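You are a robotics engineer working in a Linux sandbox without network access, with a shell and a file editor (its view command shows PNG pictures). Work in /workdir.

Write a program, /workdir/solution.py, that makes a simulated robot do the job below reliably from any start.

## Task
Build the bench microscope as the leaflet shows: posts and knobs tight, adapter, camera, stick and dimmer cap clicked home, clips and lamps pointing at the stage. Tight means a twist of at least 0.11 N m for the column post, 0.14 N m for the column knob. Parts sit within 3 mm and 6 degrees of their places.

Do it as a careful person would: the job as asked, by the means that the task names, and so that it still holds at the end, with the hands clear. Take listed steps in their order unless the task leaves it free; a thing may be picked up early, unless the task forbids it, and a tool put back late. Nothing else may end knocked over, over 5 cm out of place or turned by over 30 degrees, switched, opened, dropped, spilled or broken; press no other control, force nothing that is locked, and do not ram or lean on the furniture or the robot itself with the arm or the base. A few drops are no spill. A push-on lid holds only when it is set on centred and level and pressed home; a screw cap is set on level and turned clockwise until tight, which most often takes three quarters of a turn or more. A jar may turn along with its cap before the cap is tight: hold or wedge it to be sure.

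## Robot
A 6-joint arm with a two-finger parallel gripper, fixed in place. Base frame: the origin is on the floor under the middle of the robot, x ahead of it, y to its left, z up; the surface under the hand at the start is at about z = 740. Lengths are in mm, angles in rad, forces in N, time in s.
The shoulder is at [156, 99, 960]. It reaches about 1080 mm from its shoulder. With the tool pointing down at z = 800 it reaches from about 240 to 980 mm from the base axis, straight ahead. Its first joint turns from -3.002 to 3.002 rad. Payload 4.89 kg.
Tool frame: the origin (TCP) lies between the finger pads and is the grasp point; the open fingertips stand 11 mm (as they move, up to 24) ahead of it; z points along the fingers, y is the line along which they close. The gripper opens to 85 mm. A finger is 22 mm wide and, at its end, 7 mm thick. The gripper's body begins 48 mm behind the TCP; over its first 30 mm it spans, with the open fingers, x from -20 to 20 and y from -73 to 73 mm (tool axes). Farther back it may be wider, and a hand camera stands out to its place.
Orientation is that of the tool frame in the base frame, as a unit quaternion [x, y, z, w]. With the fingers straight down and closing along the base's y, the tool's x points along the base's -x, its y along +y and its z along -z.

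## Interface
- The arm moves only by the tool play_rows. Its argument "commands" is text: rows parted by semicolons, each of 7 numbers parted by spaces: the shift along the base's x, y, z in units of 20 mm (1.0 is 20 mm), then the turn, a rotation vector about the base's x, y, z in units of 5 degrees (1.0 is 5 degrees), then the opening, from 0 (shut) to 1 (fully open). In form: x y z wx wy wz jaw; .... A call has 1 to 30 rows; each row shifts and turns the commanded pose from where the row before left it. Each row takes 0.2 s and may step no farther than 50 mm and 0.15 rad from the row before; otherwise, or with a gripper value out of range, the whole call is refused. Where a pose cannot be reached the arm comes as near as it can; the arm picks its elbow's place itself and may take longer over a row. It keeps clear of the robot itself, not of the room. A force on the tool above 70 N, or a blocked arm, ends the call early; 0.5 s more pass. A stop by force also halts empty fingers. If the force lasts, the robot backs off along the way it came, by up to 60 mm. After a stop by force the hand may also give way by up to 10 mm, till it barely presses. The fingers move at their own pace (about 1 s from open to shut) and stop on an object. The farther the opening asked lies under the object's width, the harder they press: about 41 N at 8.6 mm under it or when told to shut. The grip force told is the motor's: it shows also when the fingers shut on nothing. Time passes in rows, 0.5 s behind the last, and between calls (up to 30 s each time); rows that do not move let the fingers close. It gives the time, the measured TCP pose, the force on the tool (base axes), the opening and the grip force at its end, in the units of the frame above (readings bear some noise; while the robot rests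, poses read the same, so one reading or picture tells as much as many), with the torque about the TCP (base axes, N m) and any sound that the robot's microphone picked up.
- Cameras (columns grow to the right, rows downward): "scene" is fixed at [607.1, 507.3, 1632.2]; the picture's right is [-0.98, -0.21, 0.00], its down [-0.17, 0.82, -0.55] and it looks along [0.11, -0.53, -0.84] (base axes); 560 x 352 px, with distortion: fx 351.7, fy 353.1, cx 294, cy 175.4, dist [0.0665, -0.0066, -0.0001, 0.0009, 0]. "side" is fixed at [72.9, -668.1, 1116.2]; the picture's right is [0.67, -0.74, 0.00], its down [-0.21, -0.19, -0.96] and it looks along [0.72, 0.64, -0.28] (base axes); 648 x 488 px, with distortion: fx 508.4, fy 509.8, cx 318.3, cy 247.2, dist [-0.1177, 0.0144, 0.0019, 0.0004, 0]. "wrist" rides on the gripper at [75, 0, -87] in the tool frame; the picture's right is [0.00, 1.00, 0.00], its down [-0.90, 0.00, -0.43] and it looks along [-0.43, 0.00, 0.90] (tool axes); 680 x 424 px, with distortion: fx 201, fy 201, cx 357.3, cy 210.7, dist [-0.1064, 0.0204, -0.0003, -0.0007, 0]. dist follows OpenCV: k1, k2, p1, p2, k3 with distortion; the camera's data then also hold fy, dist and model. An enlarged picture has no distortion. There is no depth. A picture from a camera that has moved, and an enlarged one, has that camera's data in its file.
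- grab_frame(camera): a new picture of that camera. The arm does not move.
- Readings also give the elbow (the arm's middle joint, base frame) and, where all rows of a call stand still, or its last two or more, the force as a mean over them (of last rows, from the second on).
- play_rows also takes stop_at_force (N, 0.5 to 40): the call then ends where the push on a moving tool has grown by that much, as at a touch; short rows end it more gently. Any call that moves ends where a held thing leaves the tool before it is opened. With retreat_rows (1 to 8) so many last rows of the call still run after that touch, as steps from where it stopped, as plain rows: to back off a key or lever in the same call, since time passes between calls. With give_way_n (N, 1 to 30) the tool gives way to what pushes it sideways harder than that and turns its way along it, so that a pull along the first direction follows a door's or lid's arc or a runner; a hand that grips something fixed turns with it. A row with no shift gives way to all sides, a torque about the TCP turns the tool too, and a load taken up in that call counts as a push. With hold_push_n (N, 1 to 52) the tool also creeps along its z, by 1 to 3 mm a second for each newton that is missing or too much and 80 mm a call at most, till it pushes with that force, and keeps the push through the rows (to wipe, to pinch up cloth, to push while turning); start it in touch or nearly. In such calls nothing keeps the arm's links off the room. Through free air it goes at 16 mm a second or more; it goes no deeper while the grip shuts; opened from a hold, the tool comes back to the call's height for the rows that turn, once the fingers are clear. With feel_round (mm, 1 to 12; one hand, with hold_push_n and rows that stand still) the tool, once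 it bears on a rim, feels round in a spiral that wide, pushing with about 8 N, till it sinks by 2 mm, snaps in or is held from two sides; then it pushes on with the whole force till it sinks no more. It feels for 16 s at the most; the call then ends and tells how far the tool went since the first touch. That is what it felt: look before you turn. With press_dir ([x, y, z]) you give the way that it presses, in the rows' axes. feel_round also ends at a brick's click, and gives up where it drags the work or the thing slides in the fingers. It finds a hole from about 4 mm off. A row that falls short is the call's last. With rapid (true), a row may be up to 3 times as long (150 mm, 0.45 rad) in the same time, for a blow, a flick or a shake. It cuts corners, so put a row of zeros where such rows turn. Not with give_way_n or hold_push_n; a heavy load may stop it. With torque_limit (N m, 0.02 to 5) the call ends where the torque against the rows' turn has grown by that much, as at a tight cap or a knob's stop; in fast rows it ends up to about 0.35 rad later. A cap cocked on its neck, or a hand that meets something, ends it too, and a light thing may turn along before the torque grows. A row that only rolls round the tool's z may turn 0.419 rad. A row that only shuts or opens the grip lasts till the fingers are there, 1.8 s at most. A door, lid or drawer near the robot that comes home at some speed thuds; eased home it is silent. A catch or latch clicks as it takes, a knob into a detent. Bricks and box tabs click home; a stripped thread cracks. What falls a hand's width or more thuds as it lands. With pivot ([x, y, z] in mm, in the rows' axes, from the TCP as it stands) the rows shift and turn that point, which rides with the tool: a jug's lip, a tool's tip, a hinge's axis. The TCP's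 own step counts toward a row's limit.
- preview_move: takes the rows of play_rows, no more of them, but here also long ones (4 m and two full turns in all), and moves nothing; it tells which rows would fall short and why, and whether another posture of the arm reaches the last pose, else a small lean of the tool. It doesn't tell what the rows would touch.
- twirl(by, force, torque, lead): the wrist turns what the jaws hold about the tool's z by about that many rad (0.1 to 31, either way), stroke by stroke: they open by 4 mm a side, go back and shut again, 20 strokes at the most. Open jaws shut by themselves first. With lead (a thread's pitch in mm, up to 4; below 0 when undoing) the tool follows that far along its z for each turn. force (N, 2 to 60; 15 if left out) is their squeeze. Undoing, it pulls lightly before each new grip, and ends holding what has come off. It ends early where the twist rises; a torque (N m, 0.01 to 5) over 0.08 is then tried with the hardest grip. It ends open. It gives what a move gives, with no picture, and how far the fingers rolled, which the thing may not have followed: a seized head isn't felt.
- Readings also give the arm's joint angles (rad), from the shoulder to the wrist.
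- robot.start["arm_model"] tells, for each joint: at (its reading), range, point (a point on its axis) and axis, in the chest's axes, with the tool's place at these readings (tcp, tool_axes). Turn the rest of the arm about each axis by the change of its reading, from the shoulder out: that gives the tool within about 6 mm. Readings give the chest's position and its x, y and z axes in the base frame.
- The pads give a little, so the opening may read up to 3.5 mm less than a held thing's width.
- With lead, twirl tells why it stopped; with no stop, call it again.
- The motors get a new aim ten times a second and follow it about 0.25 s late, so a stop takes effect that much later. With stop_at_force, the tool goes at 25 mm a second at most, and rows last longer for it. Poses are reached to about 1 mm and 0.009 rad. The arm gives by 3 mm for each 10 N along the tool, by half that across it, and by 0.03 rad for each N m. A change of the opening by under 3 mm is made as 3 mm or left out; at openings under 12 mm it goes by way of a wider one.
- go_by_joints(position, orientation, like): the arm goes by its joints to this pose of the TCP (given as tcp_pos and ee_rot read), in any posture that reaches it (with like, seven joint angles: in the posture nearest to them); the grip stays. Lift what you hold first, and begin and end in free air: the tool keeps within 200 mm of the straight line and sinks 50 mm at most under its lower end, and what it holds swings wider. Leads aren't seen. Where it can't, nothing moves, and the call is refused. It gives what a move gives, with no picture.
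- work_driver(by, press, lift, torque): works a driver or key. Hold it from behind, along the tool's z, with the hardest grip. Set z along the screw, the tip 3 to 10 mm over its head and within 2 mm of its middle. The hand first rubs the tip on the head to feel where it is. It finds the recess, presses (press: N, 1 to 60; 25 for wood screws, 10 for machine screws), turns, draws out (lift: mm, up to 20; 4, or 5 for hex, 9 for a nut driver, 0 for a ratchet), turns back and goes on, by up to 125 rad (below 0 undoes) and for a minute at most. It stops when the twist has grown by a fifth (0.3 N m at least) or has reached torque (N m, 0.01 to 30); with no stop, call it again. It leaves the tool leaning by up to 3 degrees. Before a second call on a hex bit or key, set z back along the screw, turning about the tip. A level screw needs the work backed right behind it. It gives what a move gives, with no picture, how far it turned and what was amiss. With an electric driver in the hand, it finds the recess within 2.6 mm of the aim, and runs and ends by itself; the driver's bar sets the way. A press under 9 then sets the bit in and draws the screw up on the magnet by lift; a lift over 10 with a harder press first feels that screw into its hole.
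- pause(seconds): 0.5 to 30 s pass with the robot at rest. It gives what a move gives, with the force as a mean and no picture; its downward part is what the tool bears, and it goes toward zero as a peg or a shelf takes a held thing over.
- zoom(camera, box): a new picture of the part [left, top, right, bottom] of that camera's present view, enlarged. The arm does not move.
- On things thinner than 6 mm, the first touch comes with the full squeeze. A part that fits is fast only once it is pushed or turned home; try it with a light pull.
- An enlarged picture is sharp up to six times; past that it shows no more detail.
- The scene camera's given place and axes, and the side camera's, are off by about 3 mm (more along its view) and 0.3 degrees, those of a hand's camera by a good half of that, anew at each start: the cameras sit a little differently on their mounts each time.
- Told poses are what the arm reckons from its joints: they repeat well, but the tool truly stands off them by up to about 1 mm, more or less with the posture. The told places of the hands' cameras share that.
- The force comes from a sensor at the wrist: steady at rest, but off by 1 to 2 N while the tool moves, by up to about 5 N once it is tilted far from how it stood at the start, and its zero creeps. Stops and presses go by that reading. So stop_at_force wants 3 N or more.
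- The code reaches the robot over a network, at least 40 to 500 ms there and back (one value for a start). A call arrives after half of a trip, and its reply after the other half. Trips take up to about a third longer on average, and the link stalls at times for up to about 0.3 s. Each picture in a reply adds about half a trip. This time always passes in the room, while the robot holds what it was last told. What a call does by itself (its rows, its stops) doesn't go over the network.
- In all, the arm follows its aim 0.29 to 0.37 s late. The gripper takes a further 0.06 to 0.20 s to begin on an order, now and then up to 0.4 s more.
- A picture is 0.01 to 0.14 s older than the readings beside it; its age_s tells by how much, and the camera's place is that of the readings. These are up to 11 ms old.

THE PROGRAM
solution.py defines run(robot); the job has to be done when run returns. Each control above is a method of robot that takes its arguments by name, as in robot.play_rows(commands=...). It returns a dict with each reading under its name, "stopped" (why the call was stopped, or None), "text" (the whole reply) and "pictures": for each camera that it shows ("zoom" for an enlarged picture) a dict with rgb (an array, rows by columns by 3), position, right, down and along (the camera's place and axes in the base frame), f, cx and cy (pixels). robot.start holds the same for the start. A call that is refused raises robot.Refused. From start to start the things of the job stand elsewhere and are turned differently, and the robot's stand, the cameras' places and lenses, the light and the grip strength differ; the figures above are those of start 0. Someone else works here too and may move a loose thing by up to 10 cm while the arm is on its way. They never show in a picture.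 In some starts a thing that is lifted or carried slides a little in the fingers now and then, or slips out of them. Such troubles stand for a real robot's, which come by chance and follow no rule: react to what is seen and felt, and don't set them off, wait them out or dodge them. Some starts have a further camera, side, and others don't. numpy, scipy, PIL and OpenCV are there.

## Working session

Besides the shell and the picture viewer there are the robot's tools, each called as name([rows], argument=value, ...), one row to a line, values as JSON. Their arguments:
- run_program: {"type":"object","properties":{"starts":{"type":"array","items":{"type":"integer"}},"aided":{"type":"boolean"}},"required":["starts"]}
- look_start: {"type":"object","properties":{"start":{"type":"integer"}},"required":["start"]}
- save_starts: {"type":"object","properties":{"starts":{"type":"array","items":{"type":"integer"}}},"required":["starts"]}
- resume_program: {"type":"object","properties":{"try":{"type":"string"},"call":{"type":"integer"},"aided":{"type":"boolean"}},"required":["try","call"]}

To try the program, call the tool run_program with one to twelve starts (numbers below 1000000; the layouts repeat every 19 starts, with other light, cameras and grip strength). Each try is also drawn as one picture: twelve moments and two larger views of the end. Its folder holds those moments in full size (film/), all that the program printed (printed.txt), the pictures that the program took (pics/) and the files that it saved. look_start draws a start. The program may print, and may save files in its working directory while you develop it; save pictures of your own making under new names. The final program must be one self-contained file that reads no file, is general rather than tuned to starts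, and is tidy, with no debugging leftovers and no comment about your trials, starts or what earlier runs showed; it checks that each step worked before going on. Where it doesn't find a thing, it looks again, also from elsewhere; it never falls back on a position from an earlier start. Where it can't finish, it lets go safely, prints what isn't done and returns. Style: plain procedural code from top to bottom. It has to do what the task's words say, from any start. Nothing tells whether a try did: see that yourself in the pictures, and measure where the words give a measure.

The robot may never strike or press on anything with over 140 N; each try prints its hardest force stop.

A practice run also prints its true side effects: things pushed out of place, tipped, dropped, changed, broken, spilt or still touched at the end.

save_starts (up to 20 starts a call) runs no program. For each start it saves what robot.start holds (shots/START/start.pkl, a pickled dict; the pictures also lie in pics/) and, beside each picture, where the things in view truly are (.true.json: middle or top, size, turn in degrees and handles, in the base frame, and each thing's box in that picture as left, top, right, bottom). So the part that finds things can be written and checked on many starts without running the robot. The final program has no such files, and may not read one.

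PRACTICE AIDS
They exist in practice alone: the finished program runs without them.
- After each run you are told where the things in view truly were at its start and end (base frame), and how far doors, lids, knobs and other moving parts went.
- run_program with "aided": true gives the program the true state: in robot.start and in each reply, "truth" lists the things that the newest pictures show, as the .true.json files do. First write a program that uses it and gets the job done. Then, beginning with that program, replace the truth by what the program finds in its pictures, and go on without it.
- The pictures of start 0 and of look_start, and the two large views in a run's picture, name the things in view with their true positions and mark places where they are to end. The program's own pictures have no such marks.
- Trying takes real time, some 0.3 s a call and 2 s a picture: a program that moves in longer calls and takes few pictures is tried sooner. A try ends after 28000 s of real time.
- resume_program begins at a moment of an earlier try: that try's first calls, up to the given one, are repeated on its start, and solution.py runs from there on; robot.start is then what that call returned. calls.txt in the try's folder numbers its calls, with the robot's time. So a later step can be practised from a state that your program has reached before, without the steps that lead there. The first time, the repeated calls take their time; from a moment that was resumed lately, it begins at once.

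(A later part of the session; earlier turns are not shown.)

```bash
cd /workdir/dev; cat 70_work.py; cat lg.sh sm.sh
```

```text
# ---------------------------------------------------------------- the leaflet

def leaflet(kinds):
    """The steps in order. Each part goes at a place on another, which it first meets at the height of the mouth."""
    steps = []

    def add(name, on, at, mouth, yaw=0, twist=0, clicks=False, swivels=False, sag=0):
        steps.append(Record(kind=kinds[name], on=kinds[on], at=at, mouth=mouth, yaw=yaw, twist=twist, clicks=clicks,
                            swivels=swivels, sag=sag, part=None, fast=False, done=False))

    add('dimmer cap', 'base', SHAFT, 10, clicks=True)
    add('stage plate', 'base', STAGE, 2)
    for at in CLIP_HOLES:
        add('stage clip', 'base', at - 10 * Z, 10, heading(STAGE - at), swivels=True)
    for at in STUDS:
        add('column post', 'base', at, 12, twist=0.16)
    for at in STUDS:
        add('spacer tube', 'base', at, 93)
    for at in LAMP_HOLES:
        add('side lamp', 'base', at - 11 * Z, 11, heading(STAGE - at), swivels=True)
    add('lens arm', 'base', sum(STUDS) / 2 + 74 * Z, 19, sag=4)
    for at in STUDS:
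        add('column knob', 'base', at + 94 * Z, 11, twist=0.2)
    add('ring light', 'lens arm', ARM_RING, 20)
    add('zoom lens', 'ring light', -13 * Z, 45)
    add('adapter', 'zoom lens', 77 * Z, 10, clicks=True)
    add('camera', 'adapter', 14.6 * Z, 7, clicks=True)
    add('monitor', 'lens arm', ARM_SLOT, 14)
    add('stick', 'camera', 35.2 * Z, 6.5, clicks=True)
    return steps


def work_order(steps):
    """The steps, with second looks at the parts that sit loosely: before the lens arm covers them, and at the end."""
    names = [step.kind.name for step in steps]
    arm, swivelling = names.index('lens arm'), [step for step in steps if step.swivels]
    return steps[:arm] + swivelling[:-1] + steps[arm:] + swivelling + [steps[names.index('monitor')]]


def support_of(job, step):
    return next(thing for thing in job.things if thing.kind is step.on)


def goal_of(job, step):
    support = support_of(job, step)
    bearing = heading((support if support.kind.period else job.base).pose[:3, 0])
    return pose(apply(support.pose, step.at), turn(Z, bearing + step.yaw))


def misfit(job, step, place):
    """How far a pose is from the step's goal: sideways (beyond a socket's play) and upward in mm, in tilt and in turn."""
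    off = inverse(goal_of(job, step)) @ place
    if step.kind.reversible and off[2, 2] < 0:
        off = off @ pose(2 * step.kind.middle, turn(X, 180))
    yaw = wrapped(heading(off[:3, 0]), step.kind.period) if step.kind.period else 0
    aside = max(np.linalg.norm(off[:2, 3]) - 2 * (step.mouth > 5), 0)
    return aside, off[2, 3], angle_between(off[:3, 2], Z), yaw


def engaged(job, step, place):
    """Whether a part at this pose has entered its place."""
    aside, up, tilt, yaw = misfit(job, step, place)
    return aside < 3 and -3 < up < max(step.mouth - 2, 1.5) and tilt < 9 + step.sag and (step.swivels or abs(yaw) < 9)


def at_home(job, step, place, slack):
    """Whether a part at this pose is in its place, within a share of what is allowed."""
    aside, up, tilt, yaw = misfit(job, step, place)
    if step.twist or step.clicks:
        return step.fast and aside < 6 and abs(up) < 4.5 and tilt < 20
    return math.hypot(aside, up) < 3 * slack and abs(yaw) < 6 * slack and tilt < 4.5 + step.sag


# ---------------------------------------------------------------- handling parts

ATTEMPTS = 20


def pick(job, thing, plan):
    """Takes hold of a part, after a last look that it is still there."""
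    hover(job, plan.place @ plan.grasp)
    view = picture_of(job, middle_of(thing), 1.2 * thing.kind.radius)
    seen = refine(job, thing.kind, plan.place, [view], others_than(job, thing), (2, 1.5, 1, 0.7), vec(0.8, 0.8, 0.2, 0.5, 0.5, 1))
    if seen.shown > 0.3 and seen.quality < 0.5 * thing.belief:
        job.stale = True
        raise Mishap(f'the {thing.kind.name} is no longer where it was')
    tool = seen.pose @ plan.grasp
    job.failures.append(tool)
    set_jaw(job, plan.opening)
    if not come_down(job, tool, 8) or lower(job, tool, (0, 2)) > 2:
        job.stale = True
        raise Mishap(f'something is in the way of the fingers at the {thing.kind.name}')
    error = apply(inverse(job.tool), tool[:3, 3]) * (1, 0, 1)
    set_jaw(job, 0)
    if not max(0.3, plan.hold.grip.width - 4) < job.width < plan.hold.grip.width + 2:
        job.stale = True
        set_jaw(job, plan.opening)
        raise Mishap(f'the fingers did not close on the {thing.kind.name}')
    job.failures.pop()
    job.things.remove(thing)
    job.held, thing.grip, thing.pinch = thing, shifted(inverse(plan.grasp), error), plan.hold.grip
    thing.downs, thing.slid = [-job.tool[2, :3]], False


def between_pads(job, places):
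    """Whether the pads would still bear on the held part if it were at these poses."""
    pinch = job.held.pinch
    touch = apply(inverse(job.tool) @ places, spread(pinch.touch if abs(job.width - pinch.width) < 4 else job.held.kind.points, 100))
    return pad_gap(touch[..., 0], touch[..., 2] - fingertip(job.width)).min(-1) < 0.5


def check_grip(job):
    """Looks how the part sits in the fingers, as it may have slid or swung; tells whether it has."""
    thing, axes = job.held, job.tool[:3, :3]
    kind, place, sway = thing.kind, job.tool @ thing.grip, job.step.swivels * vec(0, 0.4, 0, 1.2, 0.5, 1.2)
    view = picture_of(job, apply(place, kind.middle), kind.radius + 12)
    fit = refine(job, kind, place, [view], [], (1.5, 1.2, 0.8, 0.6), vec(0.4, 0.2, 0.4, 0.3, 1, 0.3) + sway, axes)
    slides = np.vstack([np.outer(np.arange(-6, 40, 1.5), unit(down * (1, 0, 1))) for down in thing.downs + [-axes[2]]])
    swings = pose(12 * Z, turn(Y, np.arange(-30, 31, 2.5))) @ pose(-12 * Z)
    about = pose(thing.pinch.touch.mean(0))
    rolls = about @ pose(rotation=turn(thing.pinch.rolls, np.arange(-15, 16, 3) if job.step.swivels else [0])) @ inverse(about)
    trials = (job.tool @ swings[:, None, None] @ pose(slides)[:, None] @ thing.grip @ rolls).reshape(-1, 4, 4)
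    trials = trials[between_pads(job, trials)]
    prepare(view, [])
    trials = distinct(kind, trials[np.argsort(-rate(job, kind, trials, [view], 1.2))[:60]], 2.5, 4)
    fits = [refine(job, kind, trial, [view], [], (2, 1.2, 0.8, 0.6), vec(1, 0.3, 1.5, 0.4, 3, 0.4) + sway, axes) for trial in trials]
    slipped = max(fits, key=lambda other: other.quality * min(other.shown / 0.3, 1) * between_pads(job, other.pose), default=fit)
    has_slipped = slipped.quality > max(1.15 * fit.quality + 0.04, min(1.4 * fit.quality, 0.55)) and between_pads(job, slipped.pose)
    thing.grip, thing.slid = inverse(job.tool) @ (slipped if has_slipped else fit).pose, thing.slid or has_slipped
    return thing.slid


def choose_place(job, plan, targets):
    """After a slip: points the plan at a target that the part can reach as it now sits; tells whether there is one."""
    thing, layers = job.held, room(job)
    totals = targets.costs + awkwardness(job, targets.poses @ inverse(thing.grip))
    for t in np.argsort(totals)[:min(np.isfinite(totals).sum(), 60)]:
        leaving = fit_hand(job, layers, thing.kind, targets.poses[t], inverse(thing.grip), job.width + 1)
        if leaving:
            plan.target, plan.release = targets.poses[t], leaving[1]
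            return True
    return False


def carry(job, plan, targets, height):
    """Lifts the held part and brings it to a height over its target, watching how it sits."""
    for _ in range(4):
        rise(job)
        if check_grip(job):
            if not choose_place(job, plan, choice_of([plan.target, *targets.poses], np.r_[-1, targets.costs])):
                raise Mishap(f'the {job.held.kind.name} has slid too far in the fingers')
            job.held.slid = False
        hover(job, plan.target @ inverse(job.held.grip))
        free = come_down(job, plan.target @ inverse(job.held.grip), height)
        if not check_grip(job) and free:
            return
    job.failures.append(job.tool)
    job.stale = True
    raise Mishap(f'the {job.held.kind.name} cannot be brought to its place')


def sighted(job, step, target):
    """The target, corrected by a look at what the part goes on, taken as the arm now stands."""
    support, held = support_of(job, step), Record(kind=job.held.kind, pose=job.tool @ job.held.grip)
    view = picture_of(job, apply(support.pose, step.at) + min(step.mouth, 20) * Z, 70 if support.kind.radius > 60 else 35)
    seen = refine(job, support.kind, support.pose, [view], others_than(job, support) + [held], (2, 1.5, 1, 0.7),
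                  vec(0.8, 0.8, 0.15, 0.05, 0.05, 0.1))
    if seen.edges < 0.25 and seen.shown > 0.15 and len(job.failures) < 2:
        job.failures.append(job.tool)
        job.stale = True
        raise Mishap(f'the {support.kind.name} is no longer where it was')
    return seen.pose @ inverse(support.pose) @ target if seen.edges > 0.3 else target


def push(job, tool, force):
    """Presses down with a force and eases off again; returns how far the hand then is over a pose."""
    free = job.force[2]
    play(job, [job.aim] * 4, hold_push_n=force, press_dir=[0, 0, -1])
    left = job.tool[2, 3] - tool[2, 3]
    for _ in range(3):
        if job.force[2] > free + 3.5:
            play(job, [shifted(job.aim, 0.38 * (job.force[2] - free) * Z)])
            job.aim = job.tool
    return left


def peck(job, tool, rim, entered):
    """Lifts the held part off the rim and sets it down again at places round about, until it goes in deep enough."""
    near, far = turn(Z, [0, 180, 60, 240, 120, 300]) @ (1.4 * X), turn(Z, np.arange(15, 1815, 150)) @ (2.7 * X)
    for aside in [*near, *far]:
        job.aim, over = job.tool, shifted(tool, aside + (rim + 2.5) * Z)
        down = line(over, shifted(tool, aside + min(entered - 1, rim - 4) * Z), 0.9)
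        play(job, [shifted(job.aim, (over - job.aim)[2, 3] * Z), over, over, *down], stop_at_force=7)
        if job.tool[2, 3] - tool[2, 3] < min(entered + 1, rim - 1.5):
            return True
    return False


def sink(job, step, tool):
    """Lets the held part down into its place, with a push where it stops short; tells whether it is safe to let go."""
    enough = 4.5 if step.twist else -3 if step.clicks else 1.2
    entered = max(step.mouth - 5, 0.68 * step.mouth)
    job.clicked = False
    left = lower(job, tool, (max(step.mouth - 5, 4), 1.2), (4, 3), (-1, 1))
    if left > enough:
        left = push(job, tool, 9)
    if entered < left < step.mouth + 4 and peck(job, tool, left, entered):
        left = lower(job, tool, (4, 2), (-1, 1))
    for force in (20, 28) if step.clicks else (18,):
        if enough < left < entered + 1 and not job.clicked:
            left = push(job, tool, force)
    step.fast = step.clicks and job.clicked
    safe = entered if step.clicks else max((0.55 if step.twist else 0.45) * step.mouth, 1.4)
    return step.fast or -4 < left < safe and np.linalg.norm(job.tool[:2, 3] - tool[:2, 3]) < 4.5


def screw_home(job, step):
    """Turns the held part until it is tight; tells whether it is."""
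    for _ in range(3):
        reply = job.robot.twirl(by=30, torque=step.twist, lead=1)
        note(job, reply)
        job.aim, job.jaw = job.tool, job.width
        if reply['stopped']:
            return 'torque asked for' in reply['text']
    return False


def press_home(job, step, thing):
    """Presses on a push-fit part that is in its place with the shut fingertips, until it clicks."""
    top = vec(*middle_of(thing)[:2], apply(thing.pose, thing.kind.corners)[:, 2].max())
    tools = pose(top + fingertip(0) * Z, turn(Z, np.arange(-90, 91, 30)) @ DOWN)
    tool = tools[np.argmin(awkwardness(job, tools) + crowding(job, room(job, thing), apply(tools, hand_points(0))))]
    hover(job, tool, 0)
    set_jaw(job, 0)
    if not come_down(job, tool, 5) or abs(lower(job, tool, (-4, 1.2))) > 3:
        raise Mishap(f'the fingertips do not find the top of the {thing.kind.name}')
    job.clicked = False
    for force in (32, 42, 52):
        if not job.clicked:
            push(job, tool, force)
    step.fast = job.clicked or job.tool[2, 3] - tool[2, 3] + misfit(job, step, thing.pose)[1] < 1
    rise(job)


def release(job, place, opening):
    """Opens the fingers, notes where the part was left and draws back."""
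    thing, job.held = job.held, None
    thing.pose = place
    job.things.append(thing)
    if job.jaw < opening:
        set_jaw(job, opening)
    go(job, line(job.aim, shifted(job.aim, 12 * Z), 6))
    rise(job)


def finish(job, step, plan):
    """Lets go of a part that has entered its place; one that screws on is first made tight, if it is held from above."""
    place, grip = job.tool @ job.held.grip, job.held.grip
    if step.twist and angle_between(grip[:3, 2], -Z) < 3 and np.linalg.norm(grip[:2, 3]) < 1.5:
        step.fast = screw_home(job, step)
    release(job, pose(plan.target[:3, 3], place[:3, :3]), plan.release)


def install(job, step, plan):
    """Sets the held part, which hovers over its place, into it; where it does not enter, looks at it anew."""
    for _ in range(3):
        tool = sighted(job, step, plan.target) @ inverse(job.held.grip)
        steer(job, tool, step.mouth + 10, step.mouth + 3)
        if sink(job, step, tool):
            return finish(job, step, plan)
        carry(job, plan, goal_poses(job, step), step.mouth + 18)
    job.failures.append(tool)
    raise Mishap(f'the {step.kind.name} does not go in')


def set_down(job, plan):
    lower(job, plan.target @ inverse(job.held.grip), (6, 4.5), (-4, 1.2))
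    release(job, job.tool @ job.held.grip, plan.release)


def move(job, step, thing):
    """Takes a loose part into its place or, if no one grasp does that well, to where it is better to take."""
    targets = goal_poses(job, step)
    plan = direct = plan_move(job, thing, choice_of(levelled(thing.kind, thing.pose)), targets, step)
    if direct is None or direct.cost > FAIR_GRASP + 2:
        detour = plan_detour(job, step, thing)
        if direct is None or detour and max(detour.cost, detour.onward) < direct.cost - 2:
            plan, targets = detour, spun(thing.kind, waiting_poses(job, thing))
    if plan is None:
        job.failures.append(thing.pose)
        job.mirages += [thing] * int(thing.belief < 0.45)
        job.stale = True
        raise Mishap(f'there is no room to take the {thing.kind.name}')
    pick(job, thing, plan)
    carry(job, plan, targets, step.mouth * (plan is direct) + 18)
    install(job, step, plan) if plan is direct else set_down(job, plan)


def adjust(job, step, thing):
    """Takes a part that has entered its place from above, sets it straight, turns it right and brings it home."""
    place, waist = levelled(thing.kind, thing.pose), step.mouth / 2 * Z
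    yaw, straighten = -misfit(job, step, place)[3] * step.swivels, rotation_onto(place[:3, 2], Z)
    target = nudged(place, 0, turn(Z, yaw) @ straighten, waist)
    target[2, 3] = goal_of(job, step)[2, 3]
    plan = plan_move(job, thing, choice_of(place), choice_of(target), step, in_place=True)
    if plan is None:
        raise Mishap(f'there is no room to take the {thing.kind.name} from above')
    pick(job, thing, plan)
    start, pivot = job.aim, pose(apply(job.aim @ thing.grip, waist))
    go(job, pivot @ line(np.eye(4), pose(0.5 * Z, straighten), 1, 0.04) @ inverse(pivot) @ start)
    path = pivot @ pose(rotation=turn(Z, swivel_angles(job, start, yaw))) @ inverse(pivot) @ job.aim
    if yaw and play(job, path, torque_limit=0.3):
        job.failures.append(start)
        go(job, path[:np.argmax(np.sum(path[:, :3, :3] * job.tool[:3, :3], (1, 2))) + 1][::-1])
    sink(job, step, target @ inverse(thing.grip))
    finish(job, step, plan)


def let_go(job):
    """After a mishap: sets down what is still held and gets clear."""
    try:
        if job.held:
            rise(job)
            check_grip(job)
            plan = Record(release=min(job.width + 10, 85))
            if not choose_place(job, plan, spun(job.held.kind, waiting_poses(job, job.held))):
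                place = job.tool @ job.held.grip
                lowest = apply(place, job.held.kind.corners)[:, 2].min()
                plan.target = shifted(place, free_spots(job, room(job), 1, job.held.kind.radius)[0, :3] - (*apply(place, job.held.kind.weight)[:2], lowest))
            hover(job, plan.target @ inverse(job.held.grip))
            come_down(job, plan.target @ inverse(job.held.grip), 18)
            set_down(job, plan)
    except Mishap:
        if job.held:
            job.held, job.stale = None, True
            lower(job, shifted(job.aim, -300 * Z), (0, 3))
            set_jaw(job, min(job.width + 10, 85))
    play(job, line(job.aim, raised(job, job.aim, job.aim[2, 3] + max(lift_needed(job, job.aim, round(job.jaw)), 5)), 10))


def complete(job, step):
    """Works at a step until the part is seen to be home; tells whether it is."""
    just_seen = [job.base, *[other.part for other in job.steps if other.done][-1:]]
    thing, slack, pressed = step.part, 0.9 if step.done else 0.65, False
    job.step, job.failures, step.done = step, [], False
    for _ in range(ATTEMPTS):
        try:
            if support_of(job, step) not in just_seen:
                just_seen.append(support_of(job, step))
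                inspect(job, just_seen[-1], 2)
            thing = locate(job, step, thing)
            if thing is None:
                return False
            if at_home(job, step, thing.pose, slack):
                step.part, step.done = thing, True
                return True
            step.fast = False
            if not engaged(job, step, thing.pose) or step.mouth < 5 or pressed:
                move(job, step, thing)
                pressed = False
            elif step.clicks:
                press_home(job, step, thing)
                pressed = True
            else:
                slack = 0.9
                adjust(job, step, thing)
        except (Mishap, job.robot.Refused) as trouble:
            print(f'{step.kind.name}: {trouble}; trying again')
            just_seen = [job.base]
            let_go(job)
    return False


def begin(robot):
    start, kinds = robot.start, catalogue()
    job = Record(robot=robot, arm=read_arm(start), lens=start['pictures']['wrist'], kinds=kinds, steps=leaflet(kinds), step=None,
                 random=np.random.default_rng(0), mount_error=np.eye(4), table=TABLE_GUESS, slabs=[], things=[], views=[],
                 mirages=[], failures=[], holders=None, held=None, jaw=85, clicked=False, stale=False, room=None,
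                 map_middle=vec(650, 0), floor=np.full((2 * MAP_HALF).astype(int), TABLE_GUESS + 130, np.float32))
    note(job, start)
    job.aim, job.mount = job.tool, inverse(job.tool) @ camera_pose(job.lens)
    return job


def run(robot):
    job = begin(robot)
    try:
        learn_bench(job)
        take_stock(job)
        for step in work_order(job.steps):
            if not complete(job, step) and step.kind.name not in ('stage clip', 'side lamp', 'dimmer cap', 'monitor'):
                break
    except (Mishap, robot.Refused) as trouble:
        print(f'Stopped: {trouble}')
    let_go(job)
    missing = [step.kind.name for step in job.steps if not step.done]
    print('Not done: ' + ', '.join(missing) if missing else 'The microscope is built.')
#!/bin/bash
# lg.sh RUN 'step regex' [max lines]
awk -v pat="$2" '/== STEP/{on=($0 ~ pat)} on||pat==""' /workdir/runs/$1/log.txt | sed -E "s/play_rows \{'stop_at_force': 4.5\}/T/; s/play_rows \{'hold_push_n': ([0-9]+), 'feel_round': [0-9]+\}/FEEL\1/; s/play_rows \{'hold_push_n': ([0-9]+)\}/PUSH\1/; s/stopped in row [0-9]+: //; s/TOUCH; the comm[a-z ]*//; s/it sank and bears again[a-z ,]*/sank/; s/ +/ /g; s/ \[\]$//; s/^ ?[0-9]+ c/c/" | cut -c1-${4:-170} | head -${3:-60}
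#!/bin/bash
# sm.sh RUN 'step regex' [lines] : short log
./lg.sh $1 "$2" 900 ${4:-140} | grep -v "^c[0-9]* p[0-9]* T \|sighted\|plan [0-9.]*s None" | awk '/ plan /{p=$0;next} {if(p)print p; p=""; print}' | sed -E 's/ cpu [0-9]+ real.*//; s/STOCK.*MISSING/STOCK missing/; s/grip (ok|SLIP) w ([0-9.]+) ([0-9.]+) [0-9. ]+\[/grip \1 w\2 q\3 [/; s/ open [0-9\/]+//; s/last look //; s/; trying again//; s/play_rows \{\}//' | head -${3:-60}
```

```bash
cd /workdir/dev; cat 60_grasp.py; cat 10_head.py
```

```text
# ---------------------------------------------------------------- planning grasps

FAIR_GRASP = 14


def holds_of(kind):
    """Each way in which the hand can stand to one of the part's grips; a plumb one is from straight above the upright part."""
    holds = []
    for number, grip in enumerate(kind.grips):
        for side, closing in enumerate(grip.axes):
            for lean in np.arange(0, 360, 7.5 if kind.radius < 30 and kind.period else 15):
                along = turn(closing, lean) @ (X if closing[2] ** 2 == 1 else unit(closing[2] * closing - Z))
                holds.append(Record(grip=grip, lean=lean, plumb=along[2] < -0.9999, key=(number, lean, side if kind.period else 0),
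                                    pose=pose(grip.touch.mean(0), np.stack([np.cross(closing, along), closing, along], 1))))
    return holds


def pad_gap(x, z):
    """How far points are outside the outline of a finger whose tip is at z = 0."""
    return np.maximum(np.maximum(np.abs(x) - 11, z), 0.7 * (np.abs(x) - 8 + z))


def pinches(kind, hold):
    """Offsets of the hand within a hold at which the pads bear on the part, and how poor each grip is."""
    if hold.key not in kind.pinches:
        back, width = inverse(hold.pose), hold.grip.width
        touch, body = apply(back, hold.grip.touch[::1 + 2 * (len(hold.grip.touch) > 300)]), apply(back, kind.points)
        reach, first, last = touch[:, 0].max() + 9, touch[:, 2].min(), touch[:, 2].max()
        xs = np.arange(-9, 10) * max(1.25, reach / 9)
        zs = np.arange(first + 3, min(last + 14, first + 60), max(1.25, (last - first) / 30))
        x, z = (values.reshape(-1, 1) for values in np.meshgrid(xs, zs))
        depth = -pad_gap(touch[:, 0] - x, touch[:, 2] - z)
        bears = (depth > 1) & (z - touch[:, 2] < 36)
        share = bears / np.maximum(bears.sum(1, keepdims=True), 1)
        centre = share @ touch
        extent = np.sqrt(np.maximum(share @ np.sum(touch ** 2, 1) - np.sum(centre ** 2, 1), 0))
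        proud = body[np.abs(body[:, 1]) > width / 2 + 0.7]
        proud = spread(proud, min(len(proud), 400))
        gap = np.min(pad_gap(proud[:, 0] - x, proud[:, 2] - z), axis=1, initial=20)
        to_palm = np.min(np.where(np.abs(body[::6, 0] - x) < 22, body[::6, 2] - z + fingertip(width) + 47, 99), axis=1)
        cost = (6 / (extent + 1) + 9 / (np.maximum(depth.max(1), 0) + 1) + 2 / np.maximum(gap, 1) + hold.grip.risk
                + np.linalg.norm(apply(back, kind.weight) - centre, axis=1) / 50
                + np.abs(centre[:, 0] - x[:, 0]) / 12 + np.maximum(z[:, 0] - centre[:, 2] - 15, 0) / 6)
        good = (bears.sum(1) >= 4) & (gap > 1) & (to_palm > 6)
        kind.pinches[hold.key] = np.hstack([x, 0 * x, z - fingertip(width)])[good], cost[good]
    return kind.pinches[hold.key]


def awkwardness(job, tools, lift=70):
    """What it costs to have the tool at these poses; infinite where it leans too far or cannot reach them from a height."""
    tilt, slant = angle_between(tools[..., :3, 2], -Z), np.degrees(np.arcsin(np.abs(tools[..., 2, 1]).clip(0, 1)))
    cost = np.full(tilt.shape, np.inf)
    likely = (tilt < 62) & (slant < 33) & (tools[..., 2, :3] @ vec(96, 0, -83) > 0)
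    if likely.any():
        joints, reached = joints_for(job.arm, tools[likely])
        reached &= joints_for(job.arm, shifted(tools[likely], lift * Z))[1]
        cost[likely] = np.where(reached, (tilt[likely] / 45) ** 2 + (slant[likely] / 18) ** 2 + 0.12 * np.abs(joints[:, 5]), np.inf)
    failures = sum((np.linalg.norm(tools[..., :3, 3] - failed[:3, 3], axis=-1) < 35)
                   & (np.sum(tools[..., :3, :3] * failed[:3, :3], (-1, -2)) > 2.85) for failed in job.failures)
    blocked = sum((np.linalg.norm(tools[..., :3, 3] - apply(failed, 20 * Z), axis=-1) < 12)
                  & (np.abs(tools[..., :3, 1] @ failed[:3, 1]) > 0.9) for failed in job.failures)
    return cost + 3.0 * failures ** 2 + 1.5 * blocked ** 2


def blindness(job, kind, hold):
    """What it costs that a held part would hide its own foot from the wrist camera."""
    foot = spread(kind.points[kind.points[:, 2] < 2 * kind.middle[2] * 0.35], 40)
    eye = apply(hold.pose, job.mount[:3, 3] - 15 * Z)
    return 2.5 * max(1 - np.mean(~hidden(kind.solids, foot, eye)) / 0.25, 0)


def fit_hand(job, layers, kind, place, grasp, width, twirls=False):
    """The cost and the opening at which the hand can come down round a part, or leave it without catching it; else None."""
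    tools, above, fits = place @ grasp @ pose(rotation=turn(Z, np.arange(0, 360, 30 if twirls else 360))), apply(inverse(place), 1e6 * Z), []
    if not joints_for(job.arm, tools[0])[1] or headroom(job, layers, link_points(job, tools[0]))[-1] < 0:
        return None
    for gap, penalty in ((5, 0), (3, 0.7), (9, 0.5), (18, 1))[:1 if twirls else 4]:
        opening = min(round(width + 2 * gap), 85)
        cost = crowding(job, layers, apply(tools, np.vstack([hand_points(opening), hand_points(round(width))]))).max()
        if cost < np.inf and not hidden(kind.solids, apply(grasp, hand_points(opening)), above, 1).any():
            grazes = hidden(kind.solids, apply(grasp, hand_points(opening)), above, min(gap - 1, 4)).any()
            fits.append((cost + penalty + 3 * grazes, opening))
            if not grazes:
                break
    return min(fits, default=None)


def swivel_angles(job, tool, yaw):
    """Steps by which the hand turns through an angle about the vertical, the way round that the wrist allows."""
    if abs(joints_for(job.arm, tool)[0][5] - math.radians(yaw)) > job.arm.ranges[5, 1]:
        yaw -= math.copysign(360, yaw)
    return np.linspace(0, yaw, math.ceil(abs(yaw) / 6) + 1)


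def swivel_cost(job, layers, place, target, grasp, width):
    """What it costs to turn a part where it stands; infinite if the hand would brush something on the way."""
    angles = swivel_angles(job, place @ grasp, wrapped(heading(target[:3, 0]) - heading(place[:3, 0])))
    return crowding(job, layers, apply(place @ pose(rotation=turn(Z, angles)) @ grasp, hand_points(round(width)))).max()


def crowding_table(job, layers, kind, places, costs, grasps, width, spent):
    """What it costs, at each of a part's places, to have the hand at each of some grasps that differ by shifts.

    spent is what each grasp has cost so far; places that cannot compete are left at infinity.
    """
    table, hand = np.full((len(places), len(grasps)), np.inf), hand_points(round(width + 6), True)
    for k in np.argsort(costs)[:70]:
        if costs[k] + spent.min() >= np.min(table + spent) + 1:
            break
        points, origins = hand @ (places[k] @ grasps[0])[:3, :3].T, apply(places[k], grasps[:, :3, 3])
        lowest = points[np.argsort(points[:, 2])[:12]]
        live = np.flatnonzero(np.isfinite(spent) & (headroom(job, layers, origins[:, None] + lowest)[:, 0] > 0.8))
        live = live[np.argsort(spent[live])[:150]]
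        if len(live) and headroom(job, layers, link_points(job, places[k] @ grasps[live[0]]))[-1] > 0:
            table[k, live] = costs[k] + crowding(job, layers, origins[live, None] + points)
    return table


def plan_move(job, thing, places, targets, step=None, in_place=False):
    """The best grasp with which to take a part from one of some places to one of some targets, or None."""
    kind, layers = thing.kind, room(job, thing)
    holds = [hold for hold in holds_of(kind) if hold.plumb or not in_place]
    frames, costs = np.array([hold.pose for hold in holds]), np.full((2, 1, len(holds)), np.inf).tolist()
    usable, lifts = np.arange(len(holds)), (70, 70 + (step.mouth if step else 0))
    for end in sorted((0, 1), key=lambda end: len((places, targets)[end].poses)):
        choice, costs[end] = (places, targets)[end], np.full((len((places, targets)[end].poses), len(holds)), np.inf)
        costs[end][:, usable] = choice.costs[:, None] + awkwardness(job, choice.poses[:, None] @ frames[usable], lifts[end])
        usable = np.flatnonzero(np.isfinite(costs[end]).any(0))
    screws = bool(step and step.twist)
    costs[0] += [3 * (screws and not hold.plumb) for hold in holds]
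    if step and step.swivels:
        costs[0][:, usable] += [blindness(job, kind, holds[k]) for k in usable]
    bounds, best, tried = costs[0].min(0) + costs[1].min(0), None, set()
    for k in np.argsort(bounds):
        hold, limit = holds[k], best.cost if best else np.inf
        if bounds[k] + 2 >= limit or len(tried) > (60 if best else 400):
            break
        offsets, pinching = pinches(kind, hold)
        grasps, twirls = hold.pose @ pose(offsets), screws and hold.plumb
        spent, tables = np.where(twirls & (np.abs(offsets[:, 0]) > 0.1), np.inf, pinching), []
        for choice, cost in zip((places, targets), costs):
            if np.any(spent + (bounds[k] if not tables else cost[:, k].min()) < limit):
                tried.add(k)
                tables.append(crowding_table(job, layers, kind, choice.poses, cost[:, k], grasps, hold.grip.width, spent))
                spent = spent + tables[-1].min(0)
        for _ in range(12 * (len(tables) == 2)):
            totals = pinching + tables[0].min(0) + tables[1].min(0)
            i = np.argmin(totals)
            if totals[i] >= limit:
                break
            a, b = tables[0][:, i].argmin(), tables[1][:, i].argmin()
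            taking = fit_hand(job, layers, kind, places.poses[a], grasps[i], hold.grip.width)
            leaving = taking and fit_hand(job, layers, kind, targets.poses[b], grasps[i], hold.grip.width, twirls)
            turning = in_place and swivel_cost(job, layers, places.poses[a], targets.poses[b], grasps[i], hold.grip.width)
            if not leaving or turning == np.inf:
                tables[bool(taking)][b if taking else a, i] = np.inf
                continue
            total = pinching[i] + costs[0][a, k] + costs[1][b, k] + taking[0] + leaving[0] + turning
            if total < limit:
                best = Record(cost=total, place=places.poses[a], target=targets.poses[b], grasp=grasps[i], hold=hold,
                              opening=taking[1], release=leaving[1], onward=50)
            break
    return best


def plan_detour(job, step, thing):
    """A move to a free spot, if possible to one from which the part is easy to take into its place; or None."""
    kind, here, lying = thing.kind, choice_of(levelled(thing.kind, thing.pose)), -thing.pose[2, :3]
    asides = [(down, plan_move(job, thing, here, spun(kind, waiting_poses(job, thing, 2, [down])))) for down in waiting_downs(kind)]
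    asides = [(down, plan) for down, plan in asides if plan]
    if not asides:
        return plan_move(job, thing, here, spun(kind, waiting_poses(job, thing, 2, [lying])))
    spots, plans = waiting_poses(job, thing, 7, [down for down, _ in asides]), []
    for _ in range(8):
        onward = plan_move(job, thing, spots, goal_poses(job, step), step)
        if onward is None:
            break
        plan = plan_move(job, thing, here, spun(kind, choice_of(onward.place)))
        if plan:
            plan.onward = onward.cost
            plans.append(plan)
            if plan.cost < max(FAIR_GRASP, onward.cost):
                break
        alike = (spots.poses[:, :3, 2] @ onward.place[:3, 2] > 0.9) & (spots.poses[:, 2, :3] @ onward.place[2, :3] > 0.9)
        spots.costs = np.where(alike, np.inf, spots.costs)
    if plans:
        return min(plans, key=lambda plan: plan.cost + plan.onward)
    return min(asides, key=lambda aside: aside[1].cost + 8 * (aside[0] @ lying > 0.9))[1]


def levelled(kind, place):
    """A part's pose; a round one is turned about its axis until its y is level."""
    axis = place[:3, 2]
    if kind.period:
        return place
    level = unit(np.cross(axis, Z)) if abs(axis[2]) < 0.995 else unit(np.cross(axis, X))
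    return pose(place[:3, 3], np.stack([np.cross(level, axis), level, axis], 1))


def choice_of(poses, costs=0.0):
    """Poses to choose from, each at a cost."""
    poses = np.reshape(poses, (-1, 4, 4))
    return Record(poses=poses, costs=np.zeros(len(poses)) + costs)


def spun(kind, choice):
    """A choice of poses, widened by every turn of a round part about its axis."""
    spins = pose(rotation=turn(Z, np.arange(0, 360, 360 if kind.period else 15)))
    return choice_of(choice.poses[:, None] @ spins, np.repeat(choice.costs, len(spins)))


def goal_poses(job, step):
    """The poses at which a part may go into its place; one that swivels can be turned later."""
    kind = step.kind
    yaws = np.arange(0, 360, 15 if step.swivels else kind.period or 15)
    poses = goal_of(job, step) @ pose(rotation=turn(Z, yaws))
    if kind.reversible:
        poses, yaws = np.vstack([poses, poses @ pose(2 * kind.middle, turn(X, 180))]), np.tile(yaws, 2)
    return choice_of(poses, 3.0 * step.swivels * (yaws > 0))


def waiting_downs(kind):
    """The directions of a part that may point down while it waits to be taken anew: a side or a broad foot."""
    stands = np.ptp(kind.corners[kind.corners[:, 2] < 0.1, :2], axis=0).min() > 0.32 * kind.weight[2]
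    return [down for down in kind.rests if abs(down[2]) < 0.5][:2] + [-Z] * int(stands)


def waiting_poses(job, thing, count=2, downs=None):
    """Poses of a part on some free spots, with one of the directions down."""
    kind = thing.kind
    rotations = np.array([levelled(kind, pose(rotation=rotation))[:3, :3]
                          for down in downs or waiting_downs(kind) for rotation in resting(kind, down, 20)])
    places = -(rotations @ kind.middle) * (1, 1, 0) - np.outer((kind.corners @ rotations[:, 2].T).min(0), Z)
    spots = free_spots(job, room(job, thing), count, kind.radius)
    return choice_of(pose(spots[:, None, :3] + places, rotations), (spots[:, 3:] + angle_between(rotations[:, :, 2], Z) / 60).ravel())


"""Builds the bench microscope of the leaflet.

Every part is described as a set of convex solids. The same description serves to find the
part in the wrist camera's pictures and to plan grasps that touch nothing else.
Lengths are in mm, forces in N. Poses are 4x4 matrices in the robot's base frame.
"""
import functools
import math

import cv2
import numpy as np
from scipy.spatial import ConvexHull
from scipy.spatial.transform import Rotation

X, Y, Z = np.eye(3)
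DOWN = np.diag([-1.0, 1.0, -1.0])


class Record:
    """A bundle of named values."""

    def __init__(self, **values):
        vars(self).update(values)


# ---------------------------------------------------------------- geometry

def vec(*values):
    return np.array(values, float)


def unit(v):
    return v / np.maximum(np.linalg.norm(v, axis=-1, keepdims=True), 1e-12)


def turn(axis, degrees):
    return Rotation.from_rotvec(np.multiply.outer(np.radians(degrees), axis)).as_matrix()


def pose(place=(0, 0, 0), rotation=np.eye(3)):
    place, rotation = np.asarray(place, float), np.asarray(rotation, float)
    result = np.zeros(np.broadcast_shapes(place.shape[:-1], rotation.shape[:-2]) + (4, 4))
    result[..., :3, :3], result[..., :3, 3], result[..., 3, 3] = rotation, place, 1
    return result


def inverse(T):
    back = np.swapaxes(T[..., :3, :3], -1, -2)
    return pose(-(back @ T[..., :3, 3:])[..., 0], back)


def apply(T, points):
    if np.ndim(points) == 1:
        return T[..., :3, :3] @ points + T[..., :3, 3]
    return points @ np.swapaxes(T[..., :3, :3], -1, -2) + T[..., None, :3, 3]


def shifted(T, offset):
    return pose(T[..., :3, 3] + offset, T[..., :3, :3])


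def angle_between(a, b):
    return np.degrees(np.arccos(np.clip(np.sum(unit(a) * unit(b), -1), -1, 1)))


def rotation_onto(a, b):
    """The smallest rotation that takes direction a to direction b."""
    axis = np.cross(a, b)
    if np.linalg.norm(axis) < 1e-9:
        axis = np.cross(a, X if abs(unit(a)[0]) < 0.9 else Y)
    return turn(unit(axis), angle_between(a, b))


def heading(v):
    return np.degrees(np.arctan2(v[..., 1], v[..., 0]))


def wrapped(degrees, period=360):
    return (degrees + period / 2) % period - period / 2


def directions(count):
    """Directions spread evenly over the sphere."""
    k = np.arange(count) + 0.5
    z = 1 - 2 * k / count
    around = k * math.pi * (3 - math.sqrt(5))
    return np.stack([np.sqrt(1 - z * z) * np.cos(around), np.sqrt(1 - z * z) * np.sin(around), z], 1)
```

```bash
cd /workdir/dev; for s in 88 89 90 91 92 93 94 95 96 97; do echo "-- $s: $(grep -c . ../runs/035_start$s/log.txt)"; cat ../runs/035_start$s/printed.txt | cut -c1-150 | head -12; done; grep -n "STEP\|trying again" ../runs/035_start94/log.txt | cut -c1-100 | grep -B1 "trying"
```

```text
-- 88: 261
The microscope is built.
-- 89: 287
The microscope is built.
-- 90: 292
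The microscope is built.
-- 91: 269
dimmer cap: the fingers did not close on the dimmer cap; trying again
The microscope is built.
-- 92: 271
The microscope is built.
-- 93: 271
The microscope is built.
-- 94: 348
side lamp: the side lamp does not go in; trying again
The microscope is built.
-- 95: 295
dimmer cap: the fingers did not close on the dimmer cap; trying again
stage clip: the fingers did not close on the stage clip; trying again
The microscope is built.
-- 96: 275
The microscope is built.
-- 97: 242
The microscope is built.
122: 963 c440 p123 == STEP 9 side lamp cpu 77 real 1218 mem 332
203:1237 c561 p138 PRINT side lamp: the side lamp does not go in; trying again
```

```bash
cd /workdir/dev; ./lg.sh 035_start94 'STEP 9 ' 110 190; ./lg.sh 035_start91 'STEP 0 ' 30 190; ./lg.sh 035_start95 'STEP 0 ' 20 190
```

```text
c440 p123 == STEP 9 side lamp cpu 77 real 1218 mem 332
c446 p126 inspect True 0.61 (85.5 -327.0 -17.1 t0 y152) moved 0.6 
c446 p126 plan 1.1s cost 5.0 w16 lean 15 open 26/26 tilt 15/15 at [ 0.9 0. 73.1] to (30.0 74.0 -11.0 t0 y-123)
c454 p127 picked w 16.1 last look q0.65 s1.00 [ 0.5 -0.3 -0.1] err [-1. 0. 0.8]
c457 p128 grip SLIP w 16.1 0.45 0.81 0.55 0.70 0.79 [-2. -0.2 2.4] [-0.5 -3. -0.1]
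c462 p129 grip ok w 16.1 0.82 0.85 0.69 0.48 0.79 [0.1 0. 0.1] [ 0.1 -0.9 0.1]
c463 p130 sighted e0.89 s0.34 [ 0.6 -0.1 -0. ]
c466 p130 T [30.6 74.3 74.2] F [0.9, -0.4, 0.8] w 16.1
c467 p130 PUSH9 [30.9 74.4 74.1] F [-0.8, 0.2, 9.4] w 16.1
c469 p130 play_rows {'stop_at_force': 7} [31.6 74. 74.4] F [0.7, -0.2, 1.2] w 16.1
c470 p130 play_rows {'stop_at_force': 7} [28.4 74.1 74.5] F [0.6, -0.3, 0.8] w 16.1
c471 p130 play_rows {'stop_at_force': 7} [31.1 75.2 74.3] F [0.7, -0.1, 0.8] w 16.1
c472 p130 play_rows {'stop_at_force': 7} [30.1 72.7 74.5] F [1.1, -0.4, 0.9] w 16.1
c473 p130 play_rows {'stop_at_force': 7} [29.6 75.3 74.4] F [0.8, -0.5, 0.8] w 16.1
c474 p130 play_rows {'stop_at_force': 7} [30.6 72.8 74.4] F [0.6, -0.6, 0.6] w 16.1
c475 p130 play_rows {'stop_at_force': 7} [33.2 74.7 74.5] F [0.4, -0.4, 0.6] w 16.1
c476 p130 play_rows {'stop_at_force': 7} [27.7 74.4 74.7] F [0.8, -0.2, 0.4] w 16.1
c477 p130 play_rows {'stop_at_force': 7} [32. 72.3 74.4] F [0.6, -0.5, 1.0] w 16.1
c478 p130 play_rows {'stop_at_force': 7} [29.7 76.9 74.4] F [0.8, -0.9, 0.6] w 16.1
c479 p130 play_rows {'stop_at_force': 7} [29.6 71.1 74.3] F [0.5, -0.2, 0.5] w 16.1
c480 p130 play_rows {'stop_at_force': 7} [32. 76.3 74.1] F [1.2, -0.4, 1.0] w 16.1
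c481 p130 play_rows {'stop_at_force': 7} [28. 73.1 74.4] F [0.6, -0.4, 0.7] w 16.1
c482 p130 play_rows {'stop_at_force': 7} [33. 72.9 74.4] F [0.2, -0.6, 0.7] w 16.1
c483 p130 play_rows {'stop_at_force': 7} [28.3 76.3 74.4] F [0.7, -0.7, 0.6] w 16.1
c484 p130 play_rows {'stop_at_force': 7} [30.9 71.4 74.5] F [0.7, -0.7, 0.7] w 16.1
c485 p130 play_rows {'stop_at_force': 7} [30.7 76.4 74.3] F [0.7, -0.4, 0.6] w 16.1
c486 p130 play_rows {'stop_at_force': 7} [28.7 72. 74.4] F [0.5, -0.1, 0.6] w 16.1
c487 p130 PUSH18 [29.2 72. 74.2] F [-0.9, -0.6, 16.1] w 16.1
c488 p130 sink False off [-1.5 -2.2 8.3] F [ 1.5 -1.7 2.6]
c491 p131 grip ok w 16.1 0.80 0.85 0.78 0.86 0.80 [ 0.1 -0.1 0. ] [-0.1 0. -0. ]
c495 p132 grip ok w 16.1 0.82 0.88 0.59 0.89 0.85 [0.1 0. 0. ] [ 0.1 -0.1 -0. ]
c496 p133 sighted e0.87 s0.35 [ 0.7 -0.2 0. ]
c499 p133 T [29.5 74.2 74.2] F [0.6, -0.6, 1.1] w 16.1
c500 p133 PUSH9 [29.9 74.3 74.1] F [-0.5, -0.6, 7.5] w 16.1
c502 p133 play_rows {'stop_at_force': 7} [31.8 74.4 73.9] F [0.8, -0.5, 0.4] w 16.1
c503 p133 play_rows {'stop_at_force': 7} [29.7 73.9 74.1] F [0.8, -0.4, 0.9] w 16.1
c504 p133 play_rows {'stop_at_force': 7} [31.3 75.4 74.1] F [0.7, -0.5, 1.2] w 16.1
c505 p133 play_rows {'stop_at_force': 7} [29.4 72.8 74.1] F [0.7, -0.4, 0.3] w 16.1
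c506 p133 play_rows {'stop_at_force': 7} [30.3 75.7 74.1] F [1.0, -0.5, 0.5] w 16.1
c507 p133 play_rows {'stop_at_force': 7} [30.6 72.7 74.1] F [0.6, -0.5, 0.8] w 16.1
c508 p133 play_rows {'stop_at_force': 7} [33.4 74.8 74.1] F [0.4, -0.5, 0.7] w 16.1
c509 p133 play_rows {'stop_at_force': 7} [27.8 75. 74.1] F [0.9, -0.3, 0.4] w 16.1
c510 p133 play_rows {'stop_at_force': 7} [32.4 72.5 74.1] F [0.9, -0.3, 0.6] w 16.1
c511 p133 play_rows {'stop_at_force': 7} [29.7 76.6 73.9] F [0.7, -0.8, 0.8] w 16.1
c512 p133 play_rows {'stop_at_force': 7} [29.7 71.8 74.1] F [0.3, 0.1, 0.8] w 16.1
c513 p133 play_rows {'stop_at_force': 7} [32.6 76.1 73.8] F [0.4, -0.4, 0.4] w 16.1
c514 p133 play_rows {'stop_at_force': 7} [28. 73.6 74.1] F [0.8, -0.3, 0.6] w 16.1
c515 p133 play_rows {'stop_at_force': 7} [32.6 73.2 74.1] F [0.9, -0.3, 0.7] w 16.1
c516 p133 play_rows {'stop_at_force': 7} [29.3 76.3 74.1] F [0.9, -0.8, 0.6] w 16.1
c517 p133 play_rows {'stop_at_force': 7} [31.1 71.9 74.1] F [0.7, -0.8, 0.6] w 16.1
c518 p133 play_rows {'stop_at_force': 7} [30.8 76.9 73.9] F [0.9, -0.5, 1.0] w 16.1
c519 p133 play_rows {'stop_at_force': 7} [28.2 72. 74. ] F [0.6, -0.8, 0.7] w 16.1
c520 p133 PUSH18 [28.7 72.1 73.9] F [-2.1, -0.3, 18.4] w 16.1
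c521 p133 sink False off [-1.3 -2. 8.2] F [ 0.2 -0.9 3. ]
c524 p134 grip ok w 16.1 0.78 0.81 0.83 0.84 0.53 [-0. -0. -0.1] [ 0.1 0.2 -0. ]
c528 p135 grip ok w 16.1 0.81 0.83 0.81 0.81 0.82 [ 0. 0.1 -0. ] [ 0.4 0.1 -0. ]
c529 p136 sighted e0.86 s0.35 [ 0.8 -0.3 0. ]
c532 p136 T [30.8 74.1 73.7] F [0.3, -0.6, 0.7] w 16.1
c533 p136 PUSH9 [31.1 74.2 73.6] F [-1.6, -0.1, 9.5] w 16.1
c535 p136 play_rows {'stop_at_force': 7} [32.1 74. 74. ] F [0.5, -0.6, 0.6] w 16.1
c536 p136 play_rows {'stop_at_force': 7} [29.9 73.6 73.9] F [0.8, -0.7, 0.4] w 16.1
c537 p136 play_rows {'stop_at_force': 7} [31. 74.7 73.8] F [0.5, -0.3, 0.5] w 16.1
c538 p136 play_rows {'stop_at_force': 7} [30.6 72.7 74. ] F [0.7, -0.3, 0.6] w 16.1
c539 p136 play_rows {'stop_at_force': 7} [29.6 74.8 74. ] F [1.0, -0.6, 0.9] w 16.1
c540 p136 play_rows {'stop_at_force': 7} [31.5 72.5 74. ] F [0.5, -0.5, 0.9] w 16.1
c541 p136 play_rows {'stop_at_force': 7} [33.3 74.1 73.7] F [0.6, -0.9, 0.3] w 16.1
c542 p136 play_rows {'stop_at_force': 7} [28.3 74.6 74. ] F [1.0, -0.3, 1.2] w 16.1
c543 p136 play_rows {'stop_at_force': 7} [33. 72. 73.9] F [-0.2, -0.6, 1.1] w 16.1
c544 p136 play_rows {'stop_at_force': 7} [29.9 75.9 73.8] F [1.0, -0.3, 0.5] w 16.1
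c545 p136 play_rows {'stop_at_force': 7} [30.2 71.4 73.8] F [0.4, -0.5, 0.8] w 16.1
c546 p136 play_rows {'stop_at_force': 7} [32.3 75.2 73.7] F [0.4, -0.5, 0.6] w 16.1
c547 p136 play_rows {'stop_at_force': 7} [28.3 73.2 74. ] F [0.2, -0.5, 1.0] w 16.1
c548 p136 play_rows {'stop_at_force': 7} [33.8 72.9 73.8] F [0.5, -0.6, 0.7] w 16.1
c549 p136 play_rows {'stop_at_force': 7} [28.3 75.4 73.8] F [0.9, -0.5, 1.0] w 16.1
c550 p136 play_rows {'stop_at_force': 7} [31.6 71.8 73.9] F [0.3, -0.4, 0.4] w 16.1
c551 p136 play_rows {'stop_at_force': 7} [31.8 75.6 73.8] F [0.4, -0.8, 0.6] w 16.1
c552 p136 play_rows {'stop_at_force': 7} [28.5 72.5 73.9] F [1.0, -0.8, 1.1] w 16.1
c553 p136 PUSH18 [29.5 72.5 73.8] F [-2.5, -0.4, 16.5] w 16.1
c554 p136 sink False off [-1.7 -1.4 8. ] F [3.2 0.7 2.7]
c557 p137 grip ok w 16.1 0.80 0.80 0.71 0.80 0.47 [-0. -0. -0.1] [-0. 0.1 -0. ]
c561 p138 grip ok w 16.1 0.84 0.82 0.79 0.81 0.80 [ 0.1 -0.1 0. ] [-0.3 -0.1 -0.1]
c561 p138 PRINT side lamp: the side lamp does not go in; trying again
c564 p139 grip ok w 16.1 0.87 0.81 0.78 0.78 0.76 [ 0. -0. -0.] [0. 0.1 0. ]
c579 p142 inspect True 0.65 (-20.2 242.1 -17.5 t1 y-123) moved 8.3 
c579 p142 plan 1.9s cost 6.2 w16 lean 330 open 26/26 tilt 31/30 at [-2.8 0. 72.6] to (30.0 74.0 -11.0 t0 y-123)
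c587 p143 picked w 16.1 last look q0.76 s1.00 [-0.3 -0.3 -0. ] err [-0.2 0. -0.4]
c590 p144 grip ok w 16.1 0.70 0.33 0.33 0.41 0.39 [0.1 0.2 0. ] [ 0.3 0.3 -0.3]
c594 p145 grip ok w 16.1 0.74 0.75 0.75 0.30 0.75 [-0. -0.2 0.2] [-0.1 -0.4 0.1]
c595 p146 sighted e0.78 s0.59 [ 1. -0.4 0. ]
c600 p146 sink True off [ 0.4 -0.1 -0.2] F [ 0. -0.6 0.5]
c608 p148 inspect True 0.72 (31.8 73.6 -11.6 t2 y-123) moved 2.4 misfit 0.0 -0.6 1.6 -0.3
c60 p30 == STEP 0 dimmer cap cpu 35 real 220 mem 268
c66 p33 inspect True 0.71 (-122.5 -240.7 -17.9 t0 y21) moved 0.3 
c66 p33 plan 6.2s cost 4.4 w22 lean 0 open 32/32 tilt 0/0 at [ 0. 0. 28.3] to (-71.4 -62.2 0.0 t0 y-30)
c75 p34 PRINT dimmer cap: the fingers did not close on the dimmer cap; trying again
c126 p59 STOCK cpu 11 cap:0.71 arm:0.67 plate:0.79 stand:1.00 camera:0.56 monitor:0.62 light:0.67 lens:0.58 tube:0.75 tube:0.73 adapter:0.73 knob:0.72 knob:0.66 stick:0.62 rack:0.77 rack:0.7
c132 p62 inspect True 0.69 (-49.4 -306.8 -17.8 t0 y-35) moved 0.4 
c132 p62 plan 7.6s cost 4.3 w22 lean 0 open 32/32 tilt 0/0 at [ 0. 0. 28.3] to (-71.4 -62.2 0.0 t0 y15)
c140 p63 picked w 21.6 last look q0.78 s1.00 [0.3 0. 0. ] err [-0.4 0. 0.2]
c143 p64 grip ok w 21.6 0.73 0.53 0.29 0.58 0.37 [-0.1 0.1 0.1] [-0. -0.2 -0. ]
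c147 p65 grip ok w 21.6 0.79 0.59 0.57 0.67 0.55 [-0.1 0. 0.2] [-0. -0.3 -0. ]
c148 p66 sighted e0.82 s0.65 [0.2 0.3 0. ]
c153 p66 T [-71.3 -61.9 30.1] F [0.1, 0.0, -0.1] w 21.6
c154 p66 PUSH9 [-71.2 -62.1 29.9] F [-2.5, 0.0, 9.8] w 21.6
c156 p66 PUSH20 [-71.8 -62.5 28.7] F [-5.3, 1.2, 19.6] w 21.6 ['snap']
c157 p66 sink True off [-0.2 -0.6 -0. ] F [-1.2 -0.3 3.8]
c164 p68 inspect True 0.78 (-71.4 -61.8 0.3 t0 y16) moved 0.5 misfit 0.0 0.3 0.0 0.0
c60 p30 == STEP 0 dimmer cap cpu 34 real 219 mem 267
c66 p33 inspect True 0.72 (-116.7 -234.9 -17.8 t0 y-17) moved 0.3 
c66 p33 plan 6.1s cost 4.4 w22 lean 0 open 32/32 tilt 0/0 at [ 0. 0. 28.3] to (-71.4 -62.1 0.0 t0 y-15)
c75 p34 PRINT dimmer cap: the fingers did not close on the dimmer cap; trying again
c126 p59 STOCK cpu 12 cap:0.68 arm:0.72 plate:0.75 stand:1.00 camera:0.60 monitor:0.68 light:0.71 lens:0.59 tube:0.81 tube:0.81 adapter:0.75 knob:0.80 knob:0.78 stick:0.63 rack:0.76 rack:0.8
c132 p62 inspect True 0.73 (-28.9 -248.7 -17.8 t0 y1) moved 0.4 
c132 p62 plan 7.4s cost 4.3 w22 lean 0 open 32/32 tilt 0/0 at [ 0. 0. 28.3] to (-71.4 -62.1 0.0 t0 y15)
c140 p63 picked w 22.0 last look q0.77 s1.00 [ 0.1 -0.1 0. ] err [ 0.2 0. -0.1]
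c143 p64 grip ok w 22.0 0.73 0.51 0.53 0.59 0.50 [-0.1 0.1 0.2] [-0. -0.2 0. ]
c147 p65 grip ok w 22.0 0.85 0.53 0.55 0.51 0.40 [-0.2 0.1 0. ] [-0. -0.1 0. ]
c148 p66 sighted e0.80 s0.65 [ 0.2 -0.1 0. ]
c153 p66 T [-71.1 -62.9 29.6] F [-0.6, -0.1, 0.9] w 22.0
c154 p66 PUSH9 [-71. -62.9 29.3] F [-2.9, 0.8, 9.7] w 22.0
c156 p66 PUSH20 [-71.4 -63. 28.3] F [-8.3, 1.0, 20.0] w 22.0 ['snap']
c157 p66 sink True off [-0.2 -0.7 -0.1] F [-4.5 -1. 4.1]
c164 p68 inspect True 0.83 (-71.5 -61.8 0.2 t0 y79) moved 0.4 misfit 0.0 0.2 0.0 0.0
```

```bash
cd /workdir/dev; cat pv.py | head -20; python pv.py 035_start94 127-132
```

```text
# pv.py RUN p1 p2 ... : montage of the program's pictures (1-based picture counter of the log)
import sys,glob,cv2,mont,numpy as np
d=glob.glob('/workdir/runs/'+sys.argv[1])[0]; F=sorted(glob.glob(d+'/pics/*_zoom.png'),key=lambda f:int(f.split('/')[-1].split('_')[0]))
ks=[k for a in sys.argv[2:] for k in (range(int(a.split('-')[0]),int(a.split('-')[-1])+1))]
ims=[]
for k in ks:
    im=(255*(cv2.imread(F[k-1])/255.)**0.7).astype(np.uint8); cv2.putText(im,str(k),(5,30),0,1,(0,255,255),2); ims.append(im)
n=len(ims); c=2 if n<=4 else 3 if n<=9 else 4
mont.mont(ims,'/tmp/a.png',c,min(1,1400/680/c))
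```

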